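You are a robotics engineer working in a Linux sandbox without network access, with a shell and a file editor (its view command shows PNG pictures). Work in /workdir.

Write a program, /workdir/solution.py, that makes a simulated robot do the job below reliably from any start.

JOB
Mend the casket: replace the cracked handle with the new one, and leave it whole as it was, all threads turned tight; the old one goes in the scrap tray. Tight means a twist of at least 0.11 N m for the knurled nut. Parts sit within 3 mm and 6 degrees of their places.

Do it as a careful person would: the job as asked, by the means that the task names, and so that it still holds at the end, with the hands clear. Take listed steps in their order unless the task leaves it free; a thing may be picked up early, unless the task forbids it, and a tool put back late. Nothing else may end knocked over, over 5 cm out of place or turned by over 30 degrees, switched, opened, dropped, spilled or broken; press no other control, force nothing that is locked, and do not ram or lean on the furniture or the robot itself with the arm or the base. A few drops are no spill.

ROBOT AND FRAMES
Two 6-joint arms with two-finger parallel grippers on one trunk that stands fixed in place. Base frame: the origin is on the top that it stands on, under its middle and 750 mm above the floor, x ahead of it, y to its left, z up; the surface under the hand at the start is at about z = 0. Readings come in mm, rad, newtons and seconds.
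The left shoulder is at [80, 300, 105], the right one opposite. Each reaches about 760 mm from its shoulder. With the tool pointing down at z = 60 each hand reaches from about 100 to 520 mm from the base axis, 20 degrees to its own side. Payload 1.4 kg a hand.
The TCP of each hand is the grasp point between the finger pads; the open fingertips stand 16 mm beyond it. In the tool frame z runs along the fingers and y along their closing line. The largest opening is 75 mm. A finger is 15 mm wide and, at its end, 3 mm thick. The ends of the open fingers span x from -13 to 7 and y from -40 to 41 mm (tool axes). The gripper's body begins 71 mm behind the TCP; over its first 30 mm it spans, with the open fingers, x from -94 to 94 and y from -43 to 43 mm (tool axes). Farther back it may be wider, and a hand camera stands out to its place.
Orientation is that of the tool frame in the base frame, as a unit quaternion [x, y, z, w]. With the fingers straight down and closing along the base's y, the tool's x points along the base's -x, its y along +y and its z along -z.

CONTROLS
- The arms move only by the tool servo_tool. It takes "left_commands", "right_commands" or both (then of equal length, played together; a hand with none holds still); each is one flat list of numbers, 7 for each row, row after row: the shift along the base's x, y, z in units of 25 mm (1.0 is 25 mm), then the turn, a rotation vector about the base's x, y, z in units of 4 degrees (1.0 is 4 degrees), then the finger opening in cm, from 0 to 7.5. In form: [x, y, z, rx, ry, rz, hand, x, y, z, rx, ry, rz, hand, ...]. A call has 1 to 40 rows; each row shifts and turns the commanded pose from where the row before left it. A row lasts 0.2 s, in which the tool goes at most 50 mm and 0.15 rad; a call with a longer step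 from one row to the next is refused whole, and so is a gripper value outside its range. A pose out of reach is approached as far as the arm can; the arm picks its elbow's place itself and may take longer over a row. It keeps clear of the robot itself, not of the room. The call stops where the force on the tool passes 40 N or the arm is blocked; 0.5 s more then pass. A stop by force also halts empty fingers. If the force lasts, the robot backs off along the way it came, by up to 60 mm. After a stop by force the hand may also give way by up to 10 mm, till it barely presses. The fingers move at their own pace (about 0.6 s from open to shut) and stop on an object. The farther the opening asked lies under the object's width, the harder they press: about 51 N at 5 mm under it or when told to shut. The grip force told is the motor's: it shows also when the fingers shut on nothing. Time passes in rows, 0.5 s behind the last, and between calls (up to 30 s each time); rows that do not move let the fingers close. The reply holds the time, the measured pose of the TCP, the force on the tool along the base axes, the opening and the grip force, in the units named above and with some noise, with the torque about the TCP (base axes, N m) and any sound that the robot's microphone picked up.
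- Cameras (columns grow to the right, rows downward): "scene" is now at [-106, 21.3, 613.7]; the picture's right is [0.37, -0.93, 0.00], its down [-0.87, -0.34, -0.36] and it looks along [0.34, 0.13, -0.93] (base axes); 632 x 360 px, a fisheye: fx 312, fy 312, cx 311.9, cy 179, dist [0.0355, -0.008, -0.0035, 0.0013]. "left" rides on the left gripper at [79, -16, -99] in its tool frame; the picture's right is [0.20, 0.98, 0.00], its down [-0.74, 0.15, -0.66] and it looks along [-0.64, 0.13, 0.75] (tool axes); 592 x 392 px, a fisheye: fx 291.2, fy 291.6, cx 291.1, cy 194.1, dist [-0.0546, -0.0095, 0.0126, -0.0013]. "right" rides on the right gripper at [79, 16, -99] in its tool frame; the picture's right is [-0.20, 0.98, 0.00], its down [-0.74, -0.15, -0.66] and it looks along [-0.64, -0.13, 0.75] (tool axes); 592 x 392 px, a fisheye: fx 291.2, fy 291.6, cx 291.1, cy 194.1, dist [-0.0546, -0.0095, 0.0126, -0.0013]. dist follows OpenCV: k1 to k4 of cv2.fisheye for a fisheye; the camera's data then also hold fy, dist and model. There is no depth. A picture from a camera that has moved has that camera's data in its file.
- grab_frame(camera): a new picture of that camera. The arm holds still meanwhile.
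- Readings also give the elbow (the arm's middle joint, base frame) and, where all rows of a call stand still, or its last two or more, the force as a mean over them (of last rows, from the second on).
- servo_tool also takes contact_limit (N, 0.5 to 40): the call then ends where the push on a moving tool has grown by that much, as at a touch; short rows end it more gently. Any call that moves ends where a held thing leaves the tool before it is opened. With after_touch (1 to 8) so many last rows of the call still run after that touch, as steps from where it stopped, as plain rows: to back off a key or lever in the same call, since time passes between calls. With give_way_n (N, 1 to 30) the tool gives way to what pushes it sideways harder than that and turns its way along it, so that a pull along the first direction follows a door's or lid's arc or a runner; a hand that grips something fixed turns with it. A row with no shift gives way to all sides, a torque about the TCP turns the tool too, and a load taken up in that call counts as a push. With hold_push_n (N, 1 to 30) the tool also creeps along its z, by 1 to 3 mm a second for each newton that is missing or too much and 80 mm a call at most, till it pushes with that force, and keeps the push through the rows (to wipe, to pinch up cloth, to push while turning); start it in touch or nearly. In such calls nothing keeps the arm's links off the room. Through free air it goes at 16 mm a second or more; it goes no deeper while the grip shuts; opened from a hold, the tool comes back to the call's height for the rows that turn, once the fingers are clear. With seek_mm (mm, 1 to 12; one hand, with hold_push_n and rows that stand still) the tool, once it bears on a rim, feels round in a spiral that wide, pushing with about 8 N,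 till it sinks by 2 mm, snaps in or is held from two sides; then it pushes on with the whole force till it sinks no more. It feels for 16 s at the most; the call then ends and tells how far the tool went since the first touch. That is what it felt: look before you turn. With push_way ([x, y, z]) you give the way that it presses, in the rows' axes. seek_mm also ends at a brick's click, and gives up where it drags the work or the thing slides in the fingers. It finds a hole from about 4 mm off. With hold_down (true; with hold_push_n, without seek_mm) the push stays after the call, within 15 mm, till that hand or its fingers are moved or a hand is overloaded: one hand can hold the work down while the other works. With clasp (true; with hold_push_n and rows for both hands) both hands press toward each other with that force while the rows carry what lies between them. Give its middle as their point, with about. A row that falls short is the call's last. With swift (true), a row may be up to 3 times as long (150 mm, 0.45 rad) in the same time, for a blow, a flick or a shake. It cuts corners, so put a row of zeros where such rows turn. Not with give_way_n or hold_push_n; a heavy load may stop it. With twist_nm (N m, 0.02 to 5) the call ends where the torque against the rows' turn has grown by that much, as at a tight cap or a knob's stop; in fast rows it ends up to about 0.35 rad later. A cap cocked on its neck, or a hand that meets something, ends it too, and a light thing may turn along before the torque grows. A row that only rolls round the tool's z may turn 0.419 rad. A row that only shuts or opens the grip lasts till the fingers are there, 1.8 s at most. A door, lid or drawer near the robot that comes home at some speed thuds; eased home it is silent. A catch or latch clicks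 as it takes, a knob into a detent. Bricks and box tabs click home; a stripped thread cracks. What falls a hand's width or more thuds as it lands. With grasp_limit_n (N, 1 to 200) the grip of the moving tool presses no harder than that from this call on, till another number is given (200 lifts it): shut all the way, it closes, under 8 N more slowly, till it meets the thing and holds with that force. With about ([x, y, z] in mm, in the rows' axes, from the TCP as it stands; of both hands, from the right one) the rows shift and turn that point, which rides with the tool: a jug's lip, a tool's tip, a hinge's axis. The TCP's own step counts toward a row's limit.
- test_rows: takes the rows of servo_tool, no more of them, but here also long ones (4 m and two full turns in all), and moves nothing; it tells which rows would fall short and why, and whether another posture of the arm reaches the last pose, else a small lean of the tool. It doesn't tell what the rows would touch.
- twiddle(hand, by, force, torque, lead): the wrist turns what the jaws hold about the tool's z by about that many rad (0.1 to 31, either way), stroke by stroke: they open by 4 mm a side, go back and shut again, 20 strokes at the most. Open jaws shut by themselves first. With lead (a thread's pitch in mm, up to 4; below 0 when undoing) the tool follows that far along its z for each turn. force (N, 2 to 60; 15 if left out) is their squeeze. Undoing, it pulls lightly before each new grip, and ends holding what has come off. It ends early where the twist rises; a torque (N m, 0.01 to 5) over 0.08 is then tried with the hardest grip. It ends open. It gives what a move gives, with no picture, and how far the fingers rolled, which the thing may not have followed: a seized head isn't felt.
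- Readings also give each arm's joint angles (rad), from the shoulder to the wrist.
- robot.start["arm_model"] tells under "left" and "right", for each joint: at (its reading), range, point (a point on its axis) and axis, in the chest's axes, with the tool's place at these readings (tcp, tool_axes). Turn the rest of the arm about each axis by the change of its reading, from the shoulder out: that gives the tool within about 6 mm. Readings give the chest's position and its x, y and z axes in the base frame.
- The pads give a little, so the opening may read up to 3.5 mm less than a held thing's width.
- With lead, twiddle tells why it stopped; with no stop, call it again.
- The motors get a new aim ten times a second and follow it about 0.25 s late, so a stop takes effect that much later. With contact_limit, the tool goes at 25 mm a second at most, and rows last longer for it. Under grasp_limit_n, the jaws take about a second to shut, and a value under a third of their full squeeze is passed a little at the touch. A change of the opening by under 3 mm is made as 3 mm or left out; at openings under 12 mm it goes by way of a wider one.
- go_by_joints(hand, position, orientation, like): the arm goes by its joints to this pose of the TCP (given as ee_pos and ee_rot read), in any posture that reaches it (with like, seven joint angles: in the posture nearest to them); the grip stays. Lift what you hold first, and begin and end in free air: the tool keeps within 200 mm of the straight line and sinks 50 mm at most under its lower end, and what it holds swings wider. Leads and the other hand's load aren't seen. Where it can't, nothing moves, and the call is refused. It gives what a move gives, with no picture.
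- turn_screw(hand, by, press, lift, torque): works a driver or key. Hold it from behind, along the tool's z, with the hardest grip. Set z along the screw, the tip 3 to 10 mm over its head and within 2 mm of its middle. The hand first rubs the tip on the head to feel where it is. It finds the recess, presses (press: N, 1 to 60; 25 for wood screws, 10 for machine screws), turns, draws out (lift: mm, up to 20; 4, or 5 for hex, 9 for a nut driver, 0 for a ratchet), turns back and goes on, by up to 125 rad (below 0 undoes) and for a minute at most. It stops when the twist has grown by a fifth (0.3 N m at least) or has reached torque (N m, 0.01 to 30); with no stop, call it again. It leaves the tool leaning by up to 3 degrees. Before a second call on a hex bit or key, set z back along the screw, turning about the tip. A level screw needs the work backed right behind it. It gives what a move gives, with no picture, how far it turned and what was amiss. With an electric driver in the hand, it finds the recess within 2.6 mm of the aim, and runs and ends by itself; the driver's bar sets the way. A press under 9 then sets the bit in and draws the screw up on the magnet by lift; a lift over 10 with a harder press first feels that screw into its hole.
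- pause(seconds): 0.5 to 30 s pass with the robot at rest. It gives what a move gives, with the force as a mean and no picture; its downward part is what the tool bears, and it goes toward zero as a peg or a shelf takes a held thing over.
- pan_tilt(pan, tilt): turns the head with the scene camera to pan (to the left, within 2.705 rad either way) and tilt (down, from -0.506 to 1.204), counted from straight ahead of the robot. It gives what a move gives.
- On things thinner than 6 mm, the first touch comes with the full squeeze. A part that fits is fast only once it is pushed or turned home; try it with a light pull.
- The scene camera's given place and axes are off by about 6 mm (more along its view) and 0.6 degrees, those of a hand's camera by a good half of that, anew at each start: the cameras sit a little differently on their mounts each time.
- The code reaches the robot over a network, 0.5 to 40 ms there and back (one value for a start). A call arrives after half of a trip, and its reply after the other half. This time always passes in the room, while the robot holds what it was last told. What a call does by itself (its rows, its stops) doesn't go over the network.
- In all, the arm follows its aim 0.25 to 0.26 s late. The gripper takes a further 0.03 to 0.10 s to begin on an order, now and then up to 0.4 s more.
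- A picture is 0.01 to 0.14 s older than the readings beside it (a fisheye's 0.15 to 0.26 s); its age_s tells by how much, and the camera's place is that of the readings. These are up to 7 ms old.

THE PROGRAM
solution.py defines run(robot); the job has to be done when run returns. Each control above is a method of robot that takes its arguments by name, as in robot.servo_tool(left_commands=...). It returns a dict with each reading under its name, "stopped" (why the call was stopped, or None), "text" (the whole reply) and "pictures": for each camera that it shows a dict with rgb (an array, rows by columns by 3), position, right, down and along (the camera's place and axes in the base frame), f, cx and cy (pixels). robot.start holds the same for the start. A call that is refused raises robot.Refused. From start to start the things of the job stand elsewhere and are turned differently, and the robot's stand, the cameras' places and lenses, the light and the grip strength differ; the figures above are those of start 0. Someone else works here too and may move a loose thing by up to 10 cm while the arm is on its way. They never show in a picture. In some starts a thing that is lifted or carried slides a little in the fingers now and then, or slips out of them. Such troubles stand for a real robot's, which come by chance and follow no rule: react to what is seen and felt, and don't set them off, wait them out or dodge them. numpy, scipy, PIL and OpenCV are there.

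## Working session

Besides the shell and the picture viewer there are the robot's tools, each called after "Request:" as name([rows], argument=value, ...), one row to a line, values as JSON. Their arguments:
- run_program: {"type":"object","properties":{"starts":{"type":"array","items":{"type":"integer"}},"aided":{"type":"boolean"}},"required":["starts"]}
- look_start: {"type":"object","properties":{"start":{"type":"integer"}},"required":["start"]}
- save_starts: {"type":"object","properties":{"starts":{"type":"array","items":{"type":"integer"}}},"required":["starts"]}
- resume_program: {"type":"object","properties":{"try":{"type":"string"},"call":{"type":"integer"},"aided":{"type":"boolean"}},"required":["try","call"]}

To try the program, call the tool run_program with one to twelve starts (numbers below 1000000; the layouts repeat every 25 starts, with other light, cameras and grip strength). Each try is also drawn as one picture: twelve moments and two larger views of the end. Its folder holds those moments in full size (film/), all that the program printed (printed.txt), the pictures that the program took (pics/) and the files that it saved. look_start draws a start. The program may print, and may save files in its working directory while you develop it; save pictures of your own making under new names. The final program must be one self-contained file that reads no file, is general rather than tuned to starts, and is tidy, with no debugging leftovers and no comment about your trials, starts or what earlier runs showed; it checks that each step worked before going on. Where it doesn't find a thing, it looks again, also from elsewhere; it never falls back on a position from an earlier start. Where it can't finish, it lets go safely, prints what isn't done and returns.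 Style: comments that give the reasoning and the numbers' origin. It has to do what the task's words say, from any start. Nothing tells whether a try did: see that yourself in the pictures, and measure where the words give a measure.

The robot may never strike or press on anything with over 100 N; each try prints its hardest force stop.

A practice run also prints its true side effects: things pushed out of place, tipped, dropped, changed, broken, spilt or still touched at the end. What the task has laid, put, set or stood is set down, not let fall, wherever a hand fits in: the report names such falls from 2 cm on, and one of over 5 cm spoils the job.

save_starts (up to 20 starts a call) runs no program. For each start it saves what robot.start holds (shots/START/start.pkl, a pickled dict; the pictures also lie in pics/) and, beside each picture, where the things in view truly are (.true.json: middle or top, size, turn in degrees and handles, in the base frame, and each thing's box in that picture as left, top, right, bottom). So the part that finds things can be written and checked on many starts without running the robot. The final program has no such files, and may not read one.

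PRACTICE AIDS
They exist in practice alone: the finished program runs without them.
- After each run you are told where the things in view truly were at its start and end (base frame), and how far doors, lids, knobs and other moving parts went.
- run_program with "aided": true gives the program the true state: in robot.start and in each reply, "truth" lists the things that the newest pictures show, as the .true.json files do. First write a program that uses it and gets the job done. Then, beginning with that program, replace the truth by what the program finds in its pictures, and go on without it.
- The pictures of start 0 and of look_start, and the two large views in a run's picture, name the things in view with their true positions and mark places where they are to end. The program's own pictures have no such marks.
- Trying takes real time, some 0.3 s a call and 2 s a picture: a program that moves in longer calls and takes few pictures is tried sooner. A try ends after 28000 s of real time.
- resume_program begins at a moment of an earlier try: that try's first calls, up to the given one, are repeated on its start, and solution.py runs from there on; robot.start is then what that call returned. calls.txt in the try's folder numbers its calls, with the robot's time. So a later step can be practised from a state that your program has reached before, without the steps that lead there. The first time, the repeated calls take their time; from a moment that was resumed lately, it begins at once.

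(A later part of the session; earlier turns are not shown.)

```bash
cd /workdir && ls && wc -l src/*.py && cat build.sh && cat src/a_base.py
```

```text
an1.py
an10.py
an11.py
an12.py
an13.py
an14.py
an15.py
an16.py
an17.py
an18.py
an19.py
an2.py
an20.py
an21.py
an22.py
an23.py
an24.py
an25.py
an26.py
an27.py
an28.py
an29.py
an3.py
an30.py
an31.py
an32.py
an33.py
an4.py
an5.py
an6.py
an7.py
an8.py
an9.py
build.sh
cal0.pkl
dev.py
discs2.pkl
fing.pkl
fing2.pkl
kin.py
mont.py
old
pic.py
pics
runs
shots
show.py
solution.py
src
start0
vis0.py
  231 src/a_base.py
  252 src/b_arm.py
  263 src/c_vis.py
  683 src/d_job.py
   52 src/z_dev.py
 1481 total
#!/bin/bash
# usage: build.sh [last step] [resume state file]
cd /workdir; cat src/[a-h]_*.py src/z_dev.py > solution.py
echo "LAST = ${1:-99}" >> solution.py
if [ -n "$2" ]; then echo "RESUME = '/workdir/$2'" >> solution.py; else echo "RESUME = None" >> solution.py; fi
python3 -m py_compile solution.py && rm -rf __pycache__; date
import cv2
import numpy as np
from scipy.spatial.transform import Rotation

LID = 62.0                    # height of the lid's top
STITCH = (104.0, 52.0, 7.0)   # half sides and corner radius of the seam round the lid
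STUD_X, STUD_TOP = 80.0, 84.0
SHANK = 70.0                  # below its thread a stud is plain, with a ledge that can hold up a part
TAB = 5.0                     # thickness of a handle's ends
PINCH = 11.0                  # things are held this far beyond the TCP, 5 mm short of the fingertips
UP = np.array([0.0, 0.0, 1.0])


class Trouble(Exception):
    """A step did not work and could not be put right."""


# ---------------------------------------------------------------- geometry

def spin(axis, angle):
    """Rotation matrix about a unit axis."""
    x, y, z = axis
    cross = np.array([[0, -z, y], [z, 0, -x], [-y, x, 0]])
    return np.eye(3) + np.sin(angle) * cross + (1 - np.cos(angle)) * cross @ cross


def rotvec(matrix):
    return Rotation.from_matrix(matrix).as_rotvec()


def turned(vector):
    return Rotation.from_rotvec(vector).as_matrix()


def wrap(angle):
    return (angle + np.pi) % (2 * np.pi) - np.pi


def tool_axes(yaw, lean=0.0, tilt=0.0):
    """Fingers down and the camera facing along yaw; the tips lean that way and tilt to the left of it."""
    return spin(UP, yaw) @ spin((0, 1, 0), -lean) @ spin((1, 0, 0), tilt) @ np.diag([-1.0, 1.0, -1.0])


def place(frame, points):
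    """Points of a thing that lies at frame = (x, y, yaw), in the base frame."""
    return np.asarray(points, float) @ spin(UP, frame[2]).T + [frame[0], frame[1], 0]


def local(frame, points):
    """The inverse of place."""
    return (np.asarray(points, float) - [frame[0], frame[1], 0]) @ spin(UP, frame[2])


def box_distance(xy, a, b, r=0.0):
    """Signed distance from the rounded rectangle with half sides a and b."""
    d = np.abs(xy[..., :2]) - [a - r, b - r]
    return np.linalg.norm(np.maximum(d, 0), axis=-1) + np.minimum(d.max(-1), 0) - r


def circle(radius, z, count, x=0.0):
    """Points and tangents of a level circle, anticlockwise."""
    angle = (np.arange(count) + 0.5) * 2 * np.pi / count
    c, s = np.cos(angle), np.sin(angle)
    return np.c_[x + radius * c, radius * s, 0 * c + z], np.c_[-s, c, 0 * c]


def polyline(corners, z, step):
    """Points and tangents along level straight edges, keeping half a step off the corners."""
    points, tangents = [], []
    corners = np.c_[corners, np.full(len(corners), z)]
    for a, b in zip(corners, corners[1:]):
        count = max(round(np.linalg.norm(b - a) / step), 1)
        points += [a + (b - a) * (k + 0.5) / count for k in range(count)]
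        tangents += [(b - a) / np.linalg.norm(b - a)] * count
    return np.array(points), np.array(tangents)


def rectangle(a, b, z, step):
    return polyline([(a, -b), (a, b), (-a, b), (-a, -b), (a, -b)], z, step)


def join(*outlines):
    return tuple(np.vstack(each) for each in zip(*outlines))


# ---------------------------------------------------------------- pictures

class View:
    """One fisheye picture, with the pose that its camera is believed to have."""

    def __init__(self, picture):
        self.rgb = picture["rgb"].astype(np.float32)
        self.focal = np.array([picture["f"], picture["fy"]])
        self.centre = np.array([picture["cx"], picture["cy"]])
        self.dist = np.array(picture["dist"])
        self.pos = np.array(picture["position"], float)
        axes = np.array([picture["right"], picture["down"], picture["along"]]).T
        self.axes = Rotation.from_matrix(axes).as_matrix()
        # Hue as log(red / green) and log(green / blue): free of shade, and of the colour cast once the
        # grey bench is taken as neutral.
        logs = np.log(cv2.GaussianBlur(self.rgb, (0, 0), 0.7) + 6)
        hue = logs[..., :2] - logs[..., 1:]
        grey = (np.abs(hue).max(2) < 0.17) & (self.rgb[..., 1] > 70)
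        self.red, self.yellow = np.moveaxis(hue - (np.median(hue[grey], 0) if grey.any() else 0), 2, 0)
        self.light = logs[..., 1] - (np.median(logs[..., 1][grey]) if grey.any() else 4.8)
        # 1 where the picture shows the room: the lens ends 1.12 rad off its axis.
        radius = np.linalg.norm(np.indices(self.light.shape)[::-1].transpose(1, 2, 0) - self.centre, axis=2)
        self.clear = (radius < 1.12 * self.stretch(1.12) * self.focal[0]).astype(np.float32)

    def share(self, colour):
        """How surely each pixel has the colour, 0 to 1. Ramps end short of the things' own hues."""
        def ramp(value, low, high):
            return np.clip((value - low) / (high - low), 0, 1).astype(np.float32)

        red, yellow = self.red, self.yellow
        if colour == "green":     # the casket: -0.15 to -0.29, 0.13
            return ramp(yellow - red, 0.1, 0.22) * ramp(red, -0.02, -0.08)
        if colour == "tan":       # the new handle: 0.40, 0.55
            return ramp(np.minimum(red / 0.4, yellow / 0.55), 0.15, 0.85)
        if colour == "red":       # the tray: 0.8, 0.1
            return ramp(red - yellow, 0.1, 0.6)
        if colour == "brass":     # the nuts: 0.2, over 0.6
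            return ramp(yellow - np.abs(red), 0.2, 0.45) * ramp(red, -0.08, 0.02)
        # the cracked handle: 0.19, 0.18 and half as bright as the bench
        return ramp(np.minimum(red, yellow), 0.04, 0.12) * ramp(red, 0.5, 0.35) * ramp(self.light, -0.15, -0.4)

    def stretch(self, angle):
        return np.polyval([*self.dist[::-1], 1.0], angle * angle)

    def pixels(self, points):
        p = (np.asarray(points, float) - self.pos) @ self.axes
        radius = np.hypot(p[..., 0], p[..., 1]) + 1e-9
        angle = np.minimum(np.arctan2(radius, p[..., 2]), 1.4)   # the lens formula folds over farther out
        return p[..., :2] * (angle * self.stretch(angle) / radius)[..., None] * self.focal + self.centre

    def rays(self, pixels):
        """Unit rays in the camera's own axes."""
        m = (np.asarray(pixels, float) - self.centre) / self.focal
        radius = np.hypot(m[..., 0], m[..., 1]) + 1e-9
        angle = radius
        for _ in range(8):
            angle = radius / self.stretch(angle)
        return np.concatenate([m * (np.sin(angle) / radius)[..., None], np.cos(angle)[..., None]], -1)

    def hit(self, rays, z):
        """Where the rays meet the level plane at height z (far away if they don't)."""
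        d = rays @ self.axes.T
        return self.pos + d * ((z - self.pos[2]) / np.minimum(d[..., 2], -1e-3))[..., None]


def sample(image, pixels):
    """Interpolated values of an image at an array of pixels; zero outside it."""
    shape = pixels.shape[:-1]
    flat = pixels.reshape(-1, 2).astype(np.float32)
    grid = np.resize(flat, (len(flat) // 256 + 1, 256, 2))
    values = cv2.remap(image, grid[..., 0], grid[..., 1], cv2.INTER_LINEAR)
    return values.reshape(-1, *image.shape[2:])[:len(flat)].reshape(shape + image.shape[2:])


def peak(profiles, offsets):
    """Offset and height of each row's highest value, refined by a parabola."""
    rows = np.arange(len(profiles))
    i = np.clip(profiles.argmax(1), 1, len(offsets) - 2)
    a, b, c = (profiles[rows, i + k] for k in (-1, 0, 1))
    shift = np.clip(0.5 * (a - c) / np.minimum(a - 2 * b + c, -1e-6), -1, 1)
    return offsets[i] + shift * (offsets[1] - offsets[0]), b


def robust_fit(residuals, mean, cov, start, scale, rounds=3):
    """Gauss-Newton with Cauchy weights and a Gaussian prior; gives the estimate and its covariance."""
    info = np.linalg.inv(cov)
    steps = 1e-3 * np.sqrt(np.diag(cov))
    x = np.array(start, float)
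    for _ in range(rounds):
        r = residuals(x)
        jac = np.array([(residuals(x + h * e) - r) / h for h, e in zip(steps, np.eye(len(x)))]).T
        weight = 1 / (scale ** 2 + r ** 2)
        total = jac.T @ (weight[:, None] * jac) + info
        x -= np.linalg.solve(total, jac.T @ (weight * r) + info @ (x - mean))
    return x, np.linalg.inv(total)


def search(view, image, inside, outside, centre, span, yaws, cell=3.0):
    """Tries a shape at every place within span of centre: the image is to be high at the inside points
    and low at the outside ones. Gives the best frame (x, y, yaw) and the difference of the two means."""
    points = np.vstack([inside, outside])
    weights = np.r_[np.full(len(inside), 1 / len(inside)), np.full(len(outside), -1 / max(len(outside), 1))]
    rim = int(np.linalg.norm(points[:, :2], axis=1).max() / cell) + 1
    nx, ny = (2 * (np.ones(2) * span // cell) + 1).astype(int)
    grid = np.mgrid[-rim:nx + rim, -rim:ny + rim].transpose(1, 2, 0) - [nx // 2, ny // 2]
    grid = grid * cell + centre[:2]
    maps = {z: sample(image, view.pixels(np.dstack([grid, np.full(grid.shape[:2], z)]))) for z in set(points[:, 2])}
    best = (None, -1.0)
    for yaw in yaws:
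        score = np.zeros((nx, ny), np.float32)
        cells = np.round(place((0, 0, yaw), points)[:, :2] / cell).astype(int) + rim
        for (i, j), z, weight in zip(cells, points[:, 2], weights):
            score += np.float32(weight) * maps[z][i:i + nx, j:j + ny]
        i, j = np.unravel_index(score.argmax(), score.shape)
        if score[i, j] > best[1]:
            best = (np.r_[grid[i + rim, j + rim], yaw], float(score[i, j]))
    return best


def fit_outline(view, image, outline, start, spread, reaches, floor):
    """Moves outline(x) -> (points, tangents) onto the image's edges; x is expected within spread of start.

    The image is to fall outward across the outline, by more than floor for each pixel. Gives x and, for each
    point, whether such an edge lies on it and whether the point is in sight at all.
    """
    x = np.array(start, float)
    for reach in reaches:
        points, tangents = outline(x)
        edge = view.pixels(points)
        along = view.pixels(points + 0.01 * tangents) - edge
        normal = along[:, ::-1] * [-1, 1] / (np.linalg.norm(along, axis=1)[:, None] + 1e-12)
        offsets = np.arange(-reach, reach + 0.1, 0.5)
        slopes = np.gradient(sample(image, edge[:, None] + offsets[:, None] * normal[:, None]), 0.5, axis=1)
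        shift, slope = peak(-slopes, offsets)
        shown = sample(view.clear, edge) > 0.99
        good = (sample(view.clear, edge + (shift + 1)[:, None] * normal) > 0.99) & shown
        good &= (slope > floor) & (np.abs(shift) < reach - 0.25)
        seen = edge + shift[:, None] * normal

        def residuals(x):
            return ((seen - view.pixels(outline(x)[0])) * normal).sum(1) * good

        x, _ = robust_fit(residuals, np.array(start, float), np.diag(spread) ** 2, x, reach / 8)
    return x, good & (np.abs(residuals(x)) < 0.8), shown
```

```bash
cd /workdir && cat src/b_arm.py
```

```text
# ---------------------------------------------------------------- the arms

class Arm:
    """One arm, steered joint by joint through the poses that servo_tool takes.

    A joint rests anywhere within a friction band round its aim, so the aim is put ahead of the wanted
    angle by that band. The true angles are the read ones plus offsets that the pictures tell.
    A pose is (x, y, z, yaw, lean, tilt): the pinch point, and the angles of tool_axes.
    """

    BAND = np.array([6, 18, 17, 12, 12, 16]) * 1e-3   # rad: how far each joint typically lags behind a slow aim
    JOINTS = [0, 1, 3, 4, 5, 6]                     # the third of the seven listed joints is a dummy
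    DITHER = np.array([35, -30, 26, -22, 19, -16, 13, -10, 0]) * 1e-3   # from well over the band down to nothing

    def __init__(self, robot, side):
        self.robot, self.side = robot, side
        start = robot.start
        model = start["arm_model"][side]
        chest, axes = np.array(start["chest position"]), np.array(start["chest axes"]).T
        self.zero = np.array(model["at"])[self.JOINTS]
        self.low, self.high = np.array(model["range"])[self.JOINTS].T
        self.points = np.array(model["point"])[self.JOINTS] @ axes.T + chest
        self.hinges = np.array(model["axis"])[self.JOINTS] @ axes.T
        self.hinges /= np.linalg.norm(self.hinges, axis=1)[:, None]
        self.zero_pos = axes @ model["tcp"] + chest
        self.zero_axes = Rotation.from_matrix(axes @ np.array(model["tool_axes"]).T).as_matrix()
        self.offsets = np.zeros(6)
        self.band = np.array([-self.BAND, self.BAND])   # going down and up; they change with the posture
        self.drift = np.zeros(3)
        self.eye = None
        self.read(start)
        self.aim = self.q.copy()
        self.opening = 75.0

    def forward(self, q, ahead=0.0):
        """The point that far ahead of the TCP, the tool's axes and the Jacobian at these joint angles."""
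        turn, shift = np.eye(3), np.zeros(3)
        hinges, points = [], []
        for hinge, point, angle in zip(self.hinges, self.points, q - self.zero):
            hinges.append(turn @ hinge)
            points.append(turn @ point + shift)
            step = spin(hinge, angle)
            shift = shift + turn @ (point - step @ point)
            turn = turn @ step
        axes = turn @ self.zero_axes
        pos = turn @ self.zero_pos + shift + ahead * axes[:, 2]
        hinges = np.array(hinges)
        return pos, axes, np.vstack([np.cross(hinges, pos - points).T, hinges.T])

    def bearing(self, point):
        """The direction in which a point lies from the arm's foot."""
        return np.arctan2(point[1] - self.points[0, 1], point[0] - self.points[0, 0])

    def angles(self, pose, near=None):
        """The joint readings at which the tool truly has this pose, or None."""
        if near is None:
            bearing = self.bearing(pose)
            near = np.r_[-bearing, self.zero[1:5], pose[3] - bearing]
        q, axes = near + self.offsets, tool_axes(*pose[3:])
        scale = np.array([1, 1, 1, 200, 200, 200])   # a turn counts like a shift at 200 mm
        for _ in range(20):
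            p, a, jac = self.forward(q, PINCH)
            error = np.r_[pose[:3] - p, rotvec(axes @ a.T)] * scale
            if np.linalg.norm(error) < 0.02:
                return q - self.offsets
            jac = jac * scale[:, None]
            step = np.linalg.solve(jac.T @ jac + 4 * np.eye(6), jac.T @ error)
            q += step * min(1, 0.5 / np.abs(step).max())
        return None

    def room(self, pose):
        """How far the nearest joint is from its end in this pose (rad); below zero if out of reach."""
        q = self.angles(np.array(pose, float))
        return -1.0 if q is None else min((q - self.low).min(), (self.high - q).min())

    def read(self, reply):
        """Takes in a reply. The angles come rounded to 0.1 degrees, so the finer TCP reading refines them."""
        self.reply = reply
        q = np.array(reply[self.side + "_joint angles"])[self.JOINTS]
        pos, axes, jac = self.forward(q)
        turn = Rotation.from_quat(reply[self.side + "_ee_rot"]).as_matrix() @ axes.T
        weight = np.r_[[1 / 0.1] * 3, [1 / 6e-4] * 9]
        error = np.r_[reply[self.side + "_ee_pos"] - pos, rotvec(turn), np.zeros(6)]
        system = np.vstack([jac, np.eye(6)])
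        self.q = q + np.linalg.lstsq(system * weight[:, None], error * weight, rcond=None)[0]
        self.width = reply[self.side + "_gripper_width"]
        self.force = np.array(reply[self.side + "_ft_force"])
        self.moment = np.array(reply[self.side + "_moment"])

    def frame(self):
        """Where the pinch point truly is and how the tool is turned, as far as is known."""
        return self.forward(self.q + self.offsets, PINCH)[:2]

    def pose(self):
        point, axes = self.frame()
        yaw, pitch, tilt = Rotation.from_matrix(axes @ np.diag([-1.0, 1.0, -1.0])).as_euler("ZYX")
        return np.r_[point, self.bearing(point) + wrap(yaw - self.bearing(point)), -pitch, tilt]

    def rows(self, aims):
        pos, axes, _ = self.forward(self.aim)
        rows = []
        for aim in aims:
            p, a, _ = self.forward(aim)
            rows += [*(p - pos) / 25, *np.degrees(rotvec(a @ axes.T)) / 4, self.opening / 10]
            pos, axes = p, a
        return {self.side + "_commands": [float(v) for v in rows]}

    def send(self, aims, opening=None, **options):
        """Plays joint aims as rows. The first row after a lag may be long, hence swift."""
        self.opening = self.opening if opening is None else opening
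        for k in range(0, len(aims), 40):
            reply = self.robot.servo_tool(**self.rows(aims[k:k + 40]), swift=True, **options)
            self.read(reply)
            self.aim = np.array(aims[:k + 40][-1])
            if reply["stopped"] or "out of reach" in reply["text"]:
                self.aim = self.q.copy()
                raise Trouble(f"the {self.side} arm was stopped: {reply['stopped'] or 'out of reach'}")

    def path(self, start, end, step, turn):
        """Joint angles along the straight way between two poses, eased in and out."""
        size = max(np.linalg.norm(end[:3] - start[:3]) / step, np.linalg.norm(end[3:] - start[3:]) / turn)
        count = int(np.ceil(size + min(size, 1)))
        speed = np.minimum(np.minimum(np.arange(1, count + 1), np.arange(count, 0, -1)), 2.0)
        path, q = [], None
        for t in np.cumsum(speed) / speed.sum():
            q = self.angles(start + t * (end - start), q)
            if q is None:
                raise Trouble(f"the {self.side} arm has no way to {np.round(end[:3])}")
            path.append(np.clip(q, self.low + 0.03, self.high - 0.03))
        return path

    def lead(self, path):
        """The aims that drag the joints along a path of angles."""
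        aims, at, lead = [], self.q.copy(), np.clip(self.aim - self.q, *self.band)
        for q in path:
            moves = np.abs(q - at) > 1.2e-3
            lead = np.where(moves, np.where(q < at, *self.band), lead)
            at = np.where(moves, q, at)
            aims.append(at + lead)
        # The wrist follows 0.1 s (half a row) later than the big joints, so it is sent that much earlier,
        # but not in the row before it starts: there the fingers may still have to open or shut.
        aims, steps = np.array(aims), np.diff([self.q, *path, path[-1]], axis=0)
        aims[:, 3:] += 0.48 * steps[1:, 3:] * steps[:-1].any(1)[:, None]
        return aims

    def follow(self, path, opening=None):
        """Goes along a path in free air, and learns from how the joints end how wide their bands are here."""
        way = path[-1] - [self.q, *path][max(len(path) - 3, 0)]
        way[5] = 0   # the roll is still creeping when a call ends
        self.send(self.lead(path), opening)
        for band, sign in zip(self.band, (-1, 1)):
            lag = sign * np.clip(sign * (self.aim - self.q), 0.003, 0.04)
            band += 0.5 * (lag - band) * (sign * way > 0.012)

    def move(self, *poses, opening=None, step=36.0, turn=0.11):
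        """Goes through the poses on straight ways, by at most step mm and turn rad a row."""
        path, start = [], self.pose()
        for pose in np.array(poses, float):
            path += self.path(start, pose, step, turn)
            start = pose
        if path:
            self.follow(path, opening)

    def grip(self, opening, force=200):
        """Opens or shuts the fingers where they are."""
        self.send([self.aim], opening, grasp_limit_n=force)

    def settle(self, pose, within=2.5, height=0.8, tries=4):
        """Edges all joints on until the tool is roughly at the pose."""
        for _ in range(tries):
            p, a, jac = self.forward(self.q + self.offsets, PINCH)
            error, turn = pose[:3] - p, rotvec(tool_axes(*pose[3:]) @ a.T)
            if abs(error[2]) < height and np.linalg.norm(turn) < 0.014 and np.linalg.norm(error) < within:
                return
            step = np.linalg.solve(jac, np.r_[error, turn])
            step /= max(1, np.abs(step).max() / 0.05)
            lead, band = self.aim - self.q, np.where(step < 0, *self.band)
            ahead = band * np.clip(lead / band, 0.9, 2.0)   # a joint that has stuck is pushed harder
            self.send([self.q + np.where(np.abs(step) > 1.5e-3, step + ahead, np.clip(lead, *0.7 * self.band))] * 2)

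    def slack(self):
        """The aims at which no joint is about to move."""
        return self.q + self.band.mean(0)

    def nudge(self, point, shift, turn=0.0):
        """Shifts a point that rides with the tool sideways, and turns it about the vertical, by the wrist alone.

        Pushed slowly, a joint sticks and then jumps by up to 3 mm at the fingertips. Shaken ever more gently
        it comes to rest within 0.3 mm of the aim, but for a steady drift that is learnt here.
        """
        pinch, _, jac = self.forward(self.q + self.offsets, PINCH)
        moves = jac[:3, 3:] + np.cross(jac[3:, 3:].T, point - pinch).T
        system = np.vstack([moves[:2], STUD_X * jac[5, 3:]])
        goal = self.q[3:] + np.linalg.solve(system, [*shift[:2], STUD_X * turn])
        for _ in range(3):
            self.send([np.r_[self.slack()[:3], goal - self.drift + swing] for swing in self.DITHER])
            miss = self.q[3:] - goal
            self.drift = np.clip(self.drift + 0.7 * miss, -0.008, 0.008)
            if np.linalg.norm(system @ miss) < 0.35:
                return

    def sink(self, depth, point=None):
        """Lowers the pinch point or another (below 0: lifts it) by the shoulder alone; gives how far it went.

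        The shoulder is about level with the lid, so this way is vertical to 0.5 mm, while the other joints stay
        held by their friction. At 80 N m a radian, whatever is met gets a push of 4 to 7 N.
        """
        pinch, _, jac = self.forward(self.q + self.offsets, PINCH)
        lever = -(jac[:3, 1] + np.cross(jac[3:, 1], (pinch if point is None else point) - pinch))[2]
        sign, start = np.sign(depth), self.q[1]
        band = abs(self.band[int(depth > 0), 1])
        most = 1.3 * band + 0.012   # a joint at rest sticks a third harder
        aims = np.tile(self.slack(), (int(abs(depth) / 2) + 2, 1))
        aims[:, 1] = start + sign * band + np.linspace(0, depth / lever, len(aims))
        self.send(aims)
        for _ in range(5):
            lag = sign * (self.aim[1] - self.q[1])
            note("sink", round(depth, 1), round((self.q[1] - start) * lever, 1), "lag", round(lag * 1e3), "band", round(band * 1e3))
            if sign * (depth - (self.q[1] - start) * lever) < 0.8 or lag > most - 0.002:
                break
            aims[-1, 1] = self.q[1] + sign * min(lag + 0.007, most)
            self.send(aims[-1:])
        return (self.q[1] - start) * lever

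    def look(self):
        """A picture from the hand's camera, placed by the joint angles. The wrist needs a moment to come to rest."""
        self.read(self.robot.pause(seconds=0.5))
        view = View(self.robot.grab_frame(camera=self.side)["pictures"][self.side])
        self.mount(view, self.offsets)
        self.mask(view)
        return view

    def mount(self, view, offsets):
        pos, axes, _ = self.forward(self.q + offsets)
        view.pos, view.axes = pos + axes @ self.eye[0], axes @ self.eye[1]

    def fingers(self, opening):
        """Points all over each finger, from the pinch point in the tool's axes."""
        corners = FINGER + [0, opening / 2, -PINCH]
        cloud = corners[:, None, None] + np.linspace(0, 1, 6)[:, None] * (corners - corners[:, None])[:, :, None]
        return [cloud.reshape(-1, 3) * [1, sign, 1] for sign in (-1, 1)]

    def mask(self, view):
        """Marks what the fingers and, from row 300 on, the palm hide."""
        point, axes = self.frame()
        for finger in self.fingers(self.width):
            hull = cv2.convexHull(view.pixels(finger @ axes.T + point).round().astype(np.int32))
            cv2.fillConvexPoly(view.clear, hull, 0)
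        view.clear[300:] = 0
        view.clear = cv2.erode(view.clear, np.ones((5, 5)))
```

```bash
cd /workdir && cat src/c_vis.py
```

```text
# ---------------------------------------------------------------- the hand's camera and the fingers

# Corners of a finger's outline in the tool frame (x, distance out from the pad, z), triangulated from
# pictures at several openings, and the edges between them: (from, to, which finger, samples).
FINGER = np.array([[-52.99, 2.45, -38.0], [-6.61, -0.41, 13.59], [5.53, 0.49, 16.41], [6.16, 3.01, 13.5],
                   [6.36, 7.5, -12.37], [6.35, 22.92, -49.31], [6.6, 25.97, -61.4], [-45.0, 24.33, -62.7],
                   [4.26, 25.04, -68.0]])
FINGER_EDGES = [(0, 1, -1, 20), (1, 2, -1, 2), (2, 3, -1, 1), (3, 4, -1, 8), (4, 5, -1, 14), (5, 6, -1, 2),
                (6, 7, -1, 8), (8, 5, 1, 6), (5, 4, 1, 12), (4, 3, 1, 8), (3, 2, 1, 1), (2, 1, 1, 3), (1, 0, 1, 14)]


def find_eye(view, side, reply):
    """The camera's place and axes in the tool frame, from the outline of the open fingers; None if unsure."""
    mirror = 1 if side == "left" else -1
    tool = Rotation.from_quat(reply[side + "_ee_rot"]).as_matrix()
    view.pos, view.axes = tool.T @ (view.pos - reply[side + "_ee_pos"]), tool.T @ view.axes
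    half = [0, reply[side + "_gripper_width"] / 2, 0]
    points, tangents = [], []
    for a, b, finger, count in FINGER_EDGES:
        flip = [1, finger * mirror, 1]
        for t in np.arange(1, count + 1) / (count + 1):
            points.append((FINGER[a] + t * (FINGER[b] - FINGER[a]) + half) * flip)
            tangents.append((FINGER[b] - FINGER[a]) * flip * mirror)
    points, tangents = np.array(points), np.array(tangents)
    dark = -cv2.GaussianBlur(view.rgb.mean(2), (0, 0), 0.7)

    def outline(x):
        """The fingers as the camera would see them if it were shifted by x[:3] and turned by x[3:]."""
        return (points - x[:3] - view.pos) @ turned(x[3:]) + view.pos, tangents

    # The mount is off by up to about 10 mm: first try a grid of shifts for dark fingers on a lighter ground.
    along = view.pixels(points + 0.01 * tangents) - view.pixels(points)
    normal = along[:, ::-1] * [-1, 1] / np.linalg.norm(along, axis=1)[:, None]
    shifts = np.mgrid[-12:13:1.5, -8:9:1.0, -12:13:1.5].reshape(3, -1).T
    edge = view.pixels(points - shifts[:, None])
    contrast = np.clip(sample(dark, edge - 2 * normal) - sample(dark, edge + 2 * normal), -15, 15).sum(1)
    x, on, _ = fit_outline(view, dark, outline, np.r_[shifts[contrast.argmax()], 0, 0, 0],
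                           [3.5, 2.5, 3.5, 0.004, 0.004, 0.004], (5, 3, 2.5), 6)
    return (view.pos + x[:3], turned(x[3:]) @ view.axes) if on.mean() > 0.55 else None


# ---------------------------------------------------------------- the lid's stitches

def stitches(view):
    """Pixels on thin cream lines, their normals, and whether there is green to both sides."""
    smooth = cv2.GaussianBlur(np.log(view.rgb @ np.float32([0.7, 0.3, 0]) + 20), (0, 0), 1.0)
    gy, gx = np.gradient(smooth)
    xx, yy = cv2.Sobel(smooth, -1, 2, 0, ksize=1), cv2.Sobel(smooth, -1, 0, 2, ksize=1)
    xy = np.gradient(gx, axis=0)
    curve = (xx + yy) / 2 - np.hypot((xx - yy) / 2, xy)
    angle = 0.5 * np.arctan2(2 * xy, xx - yy) + np.pi / 2
    normal = np.dstack([np.cos(angle), np.sin(angle)])
    shift = normal * (-(gx * normal[..., 0] + gy * normal[..., 1]) / np.minimum(curve, -1e-6))[..., None]
    crest = (curve < -0.025) & (np.abs(shift).max(2) < 0.55)
    pixels, normal = np.argwhere(crest)[:, ::-1] + shift[crest], normal[crest]
    colours = cv2.GaussianBlur(view.rgb, (0, 0), 0.7)
    sides = pixels + np.array([-3.2, 3.2])[:, None, None] * normal
    # Thread adds much red, less green and little blue; the gleam on the lid's edge adds all three alike.
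    r, g, b = (sample(colours, pixels) - sample(colours, sides).mean(0)).T
    cream = (r > 8) & (g > 0.35 * r) & (b < 0.78 * r)
    green = sample(view.share("green"), sides).min(0) > 0.3
    return pixels[cream], normal[cream], green[cream]


class Tracker:
    """Kalman filter for the casket's frame (x, y, yaw) and both arms' joint offsets, fed by the lid's seam."""

    def __init__(self, arms):
        self.arms = arms
        self.state = np.zeros(15)
        self.cov = np.diag([1, 1, 1] + [0.025] * 12) ** 2   # the hands are off by "2 to 6 degrees" in all
        self.last = {arm: arm.q for arm in arms}

    @property
    def casket(self):
        return self.state[:3]

    def guess(self, casket):
        """Forgets where the casket was, in favour of a rough new place."""
        self.state[:3] = casket
        self.cov[:3], self.cov[:, :3] = 0, 0
        self.cov[:3, :3] = np.diag([15, 15, 0.1]) ** 2

    def update(self, arm, view):
        """Takes in a picture; False if it doesn't show the lid about where it should be."""
        first = 3 + 6 * self.arms.index(arm)
        part = np.r_[:3, first:first + 6]
        seam = stitches(view)
        for pushed in (0.3, 3, 25):   # mm: the casket is light and creeps, or may have been moved
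            cov = self.cov.copy()
            cov[:3, :3] += np.diag([pushed, pushed, pushed / 150]) ** 2
            # Sag changes the offsets a little with posture for good, and play by some 2.5 mrad for the moment.
            cov[part[3:], part[3:]] += (3e-4 + 0.002 * np.linalg.norm(arm.q - self.last[arm])) ** 2
            mean, prior = self.state[part], cov[np.ix_(part, part)] + np.diag([0] * 3 + [0.0025] * 6) ** 2
            x, post, fits = self.fit(arm, view, seam, mean, prior)
            if fits:
                gain = cov[:, part] @ np.linalg.inv(prior)
                self.state = self.state + gain @ (x - mean)
                self.cov = cov + gain @ (post - prior) @ gain.T
                self.last[arm], arm.offsets = arm.q, x[3:]
                break
        arm.mount(view, arm.offsets)
        return fits

    def fit(self, arm, view, seam, mean, prior):
        """The casket's frame and the arm's offsets that lay the stitches on the seam, and whether they do."""
        pixels, normal, green = seam
        rays = view.rays(pixels[:, None] + [[0, 0], [1, 0], [0, 1]])

        def on_lid(x, rays):
            arm.mount(view, x[3:])
            return local(x, view.hit(rays, LID))

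        x = mean.copy()
        if np.trace(prior[:2, :2]) > 100:   # a coarse search first, so that the fit starts on the right lines
            arm.mount(view, x[3:])
            image = np.zeros(view.light.shape, np.float32)
            image[tuple(np.clip(pixels[green].round().astype(int), 0, np.array(image.shape[::-1]) - 1).T[::-1])] = 1
            image = cv2.GaussianBlur(cv2.dilate(image, np.ones((7, 7))), (0, 0), 2)
            x[:3], _ = search(view, image, rectangle(*STITCH[:2], LID, 6)[0], np.zeros((0, 3)), x, 44,
                              x[2] + np.arange(-0.15, 0.16, 0.03), 2.0)
        for gate, scale in ((14, 4), (8, 2), (4, 1), (2, 0.5), (1.2, 0.5)):   # pixels
            d = box_distance(on_lid(x, rays), *STITCH)
            slope = d[:, 1:] - d[:, :1]
            size = np.linalg.norm(slope, axis=1) + 1e-9   # mm for each pixel
            keep = (np.abs(d[:, 0]) < gate * size) & (np.abs((slope * normal).sum(1)) > 0.8 * size) & (size < 3)
            keep &= green | (gate < 5)
            x, post = robust_fit(lambda x: box_distance(on_lid(x, rays[keep, 0]), *STITCH) / size[keep],
                                 mean, prior, x, scale)
        # A right fit has 300 to 800 pixels on the seam, few left over, and surprises by a chi square under 20.
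        strays = green & ~keep & (box_distance(on_lid(x, rays[:, 0]), *STITCH) < 4)
        surprise = (x - mean) @ np.linalg.solve(prior, x - mean)
        self.quality = keep.sum(), strays.sum(), surprise, np.sqrt(prior[0, 0])
        return x, post, keep.sum() > 200 and strays.sum() < 0.2 * keep.sum() and surprise < 30


# ---------------------------------------------------------------- the handles, the tray and the casket from afar

# Middle line of a handle's bow: distance from its middle, height, half width, half thickness.
BOW = np.array([[0, 28, 9, 7], [15, 27, 9, 7], [30, 23.5, 9, 6.5], [40, 19, 9, 6], [48, 13, 9, 5], [61, 3, 9, 2.5]])
TRAY = (112.5, 40.0, 26.0)    # half length, half width and height


def bow(x):
    return [np.interp(np.abs(x), BOW[:, 0], column) for column in BOW[:, 1:].T]


def spot(view, thing, centre, span, level=0.0):
    """Looks for a thing within span of centre; gives its frame, good to some 10 mm, or None."""
    if thing == "casket":
        colour, need = "green", 0.45
        inside = np.vstack([rectangle(104, 52, LID, 20)[0], rectangle(70, 30, LID, 25)[0]])
        outside = np.vstack([rectangle(122, 70, z, 25)[0] for z in (0, LID)])
    elif thing == "tray":
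        colour, need = "red", 0.35
        inside = np.vstack([rectangle(106, 34, TRAY[2], 15)[0], rectangle(80, 10, TRAY[2], 25)[0]])
        outside = np.vstack([rectangle(120, 48, z, 20)[0] for z in (0, TRAY[2])])
    else:
        colour, need = ("tan" if thing == "new handle" else "brown"), 0.5
        x = np.r_[-90.0:91:7.5, -90, 90]
        line = np.c_[x, 0 * x, np.round(bow(x)[0] / 6) * 6 + level]
        inside = np.vstack([line + [0, y, 0] for y in (-4, 4)])
        beyond = [[x, y, level + 6] for x in (-108, -101, 101, 108) for y in (-6, -2, 2, 6)]
        outside = np.vstack([line + [0, y, 0] for y in (-21, 21)] + [beyond])
    image = (view.share(colour) - 0.35) * view.clear   # what is hidden speaks neither for a place nor against it
    frame, score = search(view, image, inside, outside, np.array(centre, float), span, np.radians(np.arange(0, 180, 4)))
    spot.score = score
    return frame if score > need else None


def handle_outline(view, origin, axes):
    """What the camera sees of a handle's edges: the ends' top faces, the holes and the bow's flanks."""
    end = polyline([(63, -12), (94, -12), (94, 12), (63, 12)], TAB, 2.5)
    hole, round_it = circle(3.9, TAB, 16, STUD_X)
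    points, tangents = join(end, (hole, -round_it))
    points, tangents = join((points, tangents), (points * [-1, -1, 1], tangents * [-1, -1, 1]))
    x = np.arange(-36.0, 37, 4)
    z, width, depth = bow(x)
    middle = np.c_[x, 0 * x, z]
    along = np.gradient(middle, axis=0)
    across = np.cross(along, middle - (view.pos - origin) @ axes)
    oval = np.c_[depth, width, depth]
    flank = across * oval ** 2 / np.linalg.norm(across * oval, axis=1)[:, None]
    points, tangents = join((points, tangents), (middle + flank, -along), (middle - flank, along))
    return points @ axes.T + origin, tangents @ axes.T


def fit_handle(view, origin, axes, spread, reaches):
    """The new handle's pose near (origin, axes), and the share of its visible outline that was found."""
    def pose(x):
        return origin + axes @ x[:3], axes @ turned(x[3:])

    # Red less blue is about 120 on the tan leather and near 0 on the bench and the lid alike.
    image = cv2.GaussianBlur(view.rgb[..., 0] - view.rgb[..., 2], (0, 0), 0.6)
    x, on, shown = fit_outline(view, image, lambda x: handle_outline(view, *pose(x)), np.zeros(6), spread, reaches, 5)
    return *pose(x), on.sum() / max(shown.sum(), 70)


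def fit_tray(view, frame):
    """The tray's frame near a first guess, and the shares of its sides and of its better end that were found."""
    rim, along = rectangle(*TRAY, 4)
    side, end = np.abs(rim[:, 0]) < TRAY[0] - 8, np.abs(rim[:, 1]) < TRAY[1] - 8
    x, on, shown = fit_outline(view, view.share("red"), lambda x: (place(x, rim) + x[3] * UP, along @ spin(UP, x[2]).T),
                               np.r_[frame, 0], [8, 8, 0.05, 2], (14, 7, 3), 0.05)
    ends = [(on & end)[rim[:, 0] * sign > 0].sum() / max((shown & end)[rim[:, 0] * sign > 0].sum(), 10) for sign in (-1, 1)]
    return x[:3], on[side].sum() / max(shown[side].sum(), 40), max(ends)


def measure(view, thing, centre):
    """The frame and level of the tray or the new handle, which lies within 130 mm of centre; None if unsure."""
    frame = spot(view, thing, centre, 130)
    if frame is None:
        return None
    fits = []
    for shift in (0, -12, 12, -24, 24):   # the search is least sure lengthwise
        start = np.r_[place(frame, [shift, 0, 0])[:2], frame[2]]
        if thing == "tray":
            found, *shares = fit_tray(view, start)
            fits.append((min(shares), *found, 0.0))
        else:
            origin, axes, share = fit_handle(view, np.r_[start[:2], 0], spin(UP, start[2]),
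                                             [5, 5, 2.5, 0.01, 0.01, 0.05], (12, 6, 3))
            fits.append((share, *origin[:2], np.arctan2(axes[1, 0], axes[0, 0]), origin[2]))
    share, *found = max(fits)
    note("measure", thing, round(spot.score, 2), round(share, 2), np.array(found))
    return np.array(found) if share > 0.65 else None


# ---------------------------------------------------------------- the nuts and collars

def find_disc(view, disc, guess, span):
    """Looks for a nut or collar that lies level at the height of guess, within span of it.

    Its top mirrors whatever is above, so no colour is expected of it: it is an even ring that ends in an edge
    outward and inward. Gives the middle of its underside, or None. Other things score 0.25 at most.
    """
    cell, rim = 0.5, 30
    half = int(span / cell)
    grid = np.mgrid[-half - rim:half + rim + 1, -half - rim:half + rim + 1, :1][..., 0].transpose(1, 2, 0) * cell
    pixels = view.pixels(grid + guess + disc.height * UP)
    colours = cv2.GaussianBlur(np.log(sample(view.rgb, pixels) + 20), (0, 0), 0.6)
    clear, brass = sample(view.clear, pixels), sample(view.share("brass"), pixels)

    def at(image, radius, angle):
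        i, j = (rim + round(radius * f(angle) / cell) for f in (np.cos, np.sin))
        return image[i:i + 2 * half + 1, j:j + 2 * half + 1]

    def differ(a, b):
        return np.tanh(np.linalg.norm(a - b, axis=2) / 0.3)

    score, angles = 0, (np.arange(32) + 0.5) * np.pi / 16
    for radius, outward in ((disc.face, 0.75), (disc.bore, -0.75)):
        for angle in angles:
            beyond, edge, within = (at(colours, radius + k * outward, angle) for k in (1, -1, -3))
            score += at(clear, radius + outward, angle) * (differ(beyond, edge) - differ(edge, within)) / 64
    find_disc.brass = np.mean([at(brass, 8, angle) for angle in angles], 0)
    i, j = np.unravel_index(score.argmax(), score.shape)
    find_disc.score, find_disc.brass = score[i, j], find_disc.brass[i, j]
    if score[i, j] < 0.27:
        return None
    return guess + np.r_[peak(np.array([score[:, j], score[i]]), np.arange(-half, half + 1) * cell)[0], 0]
```

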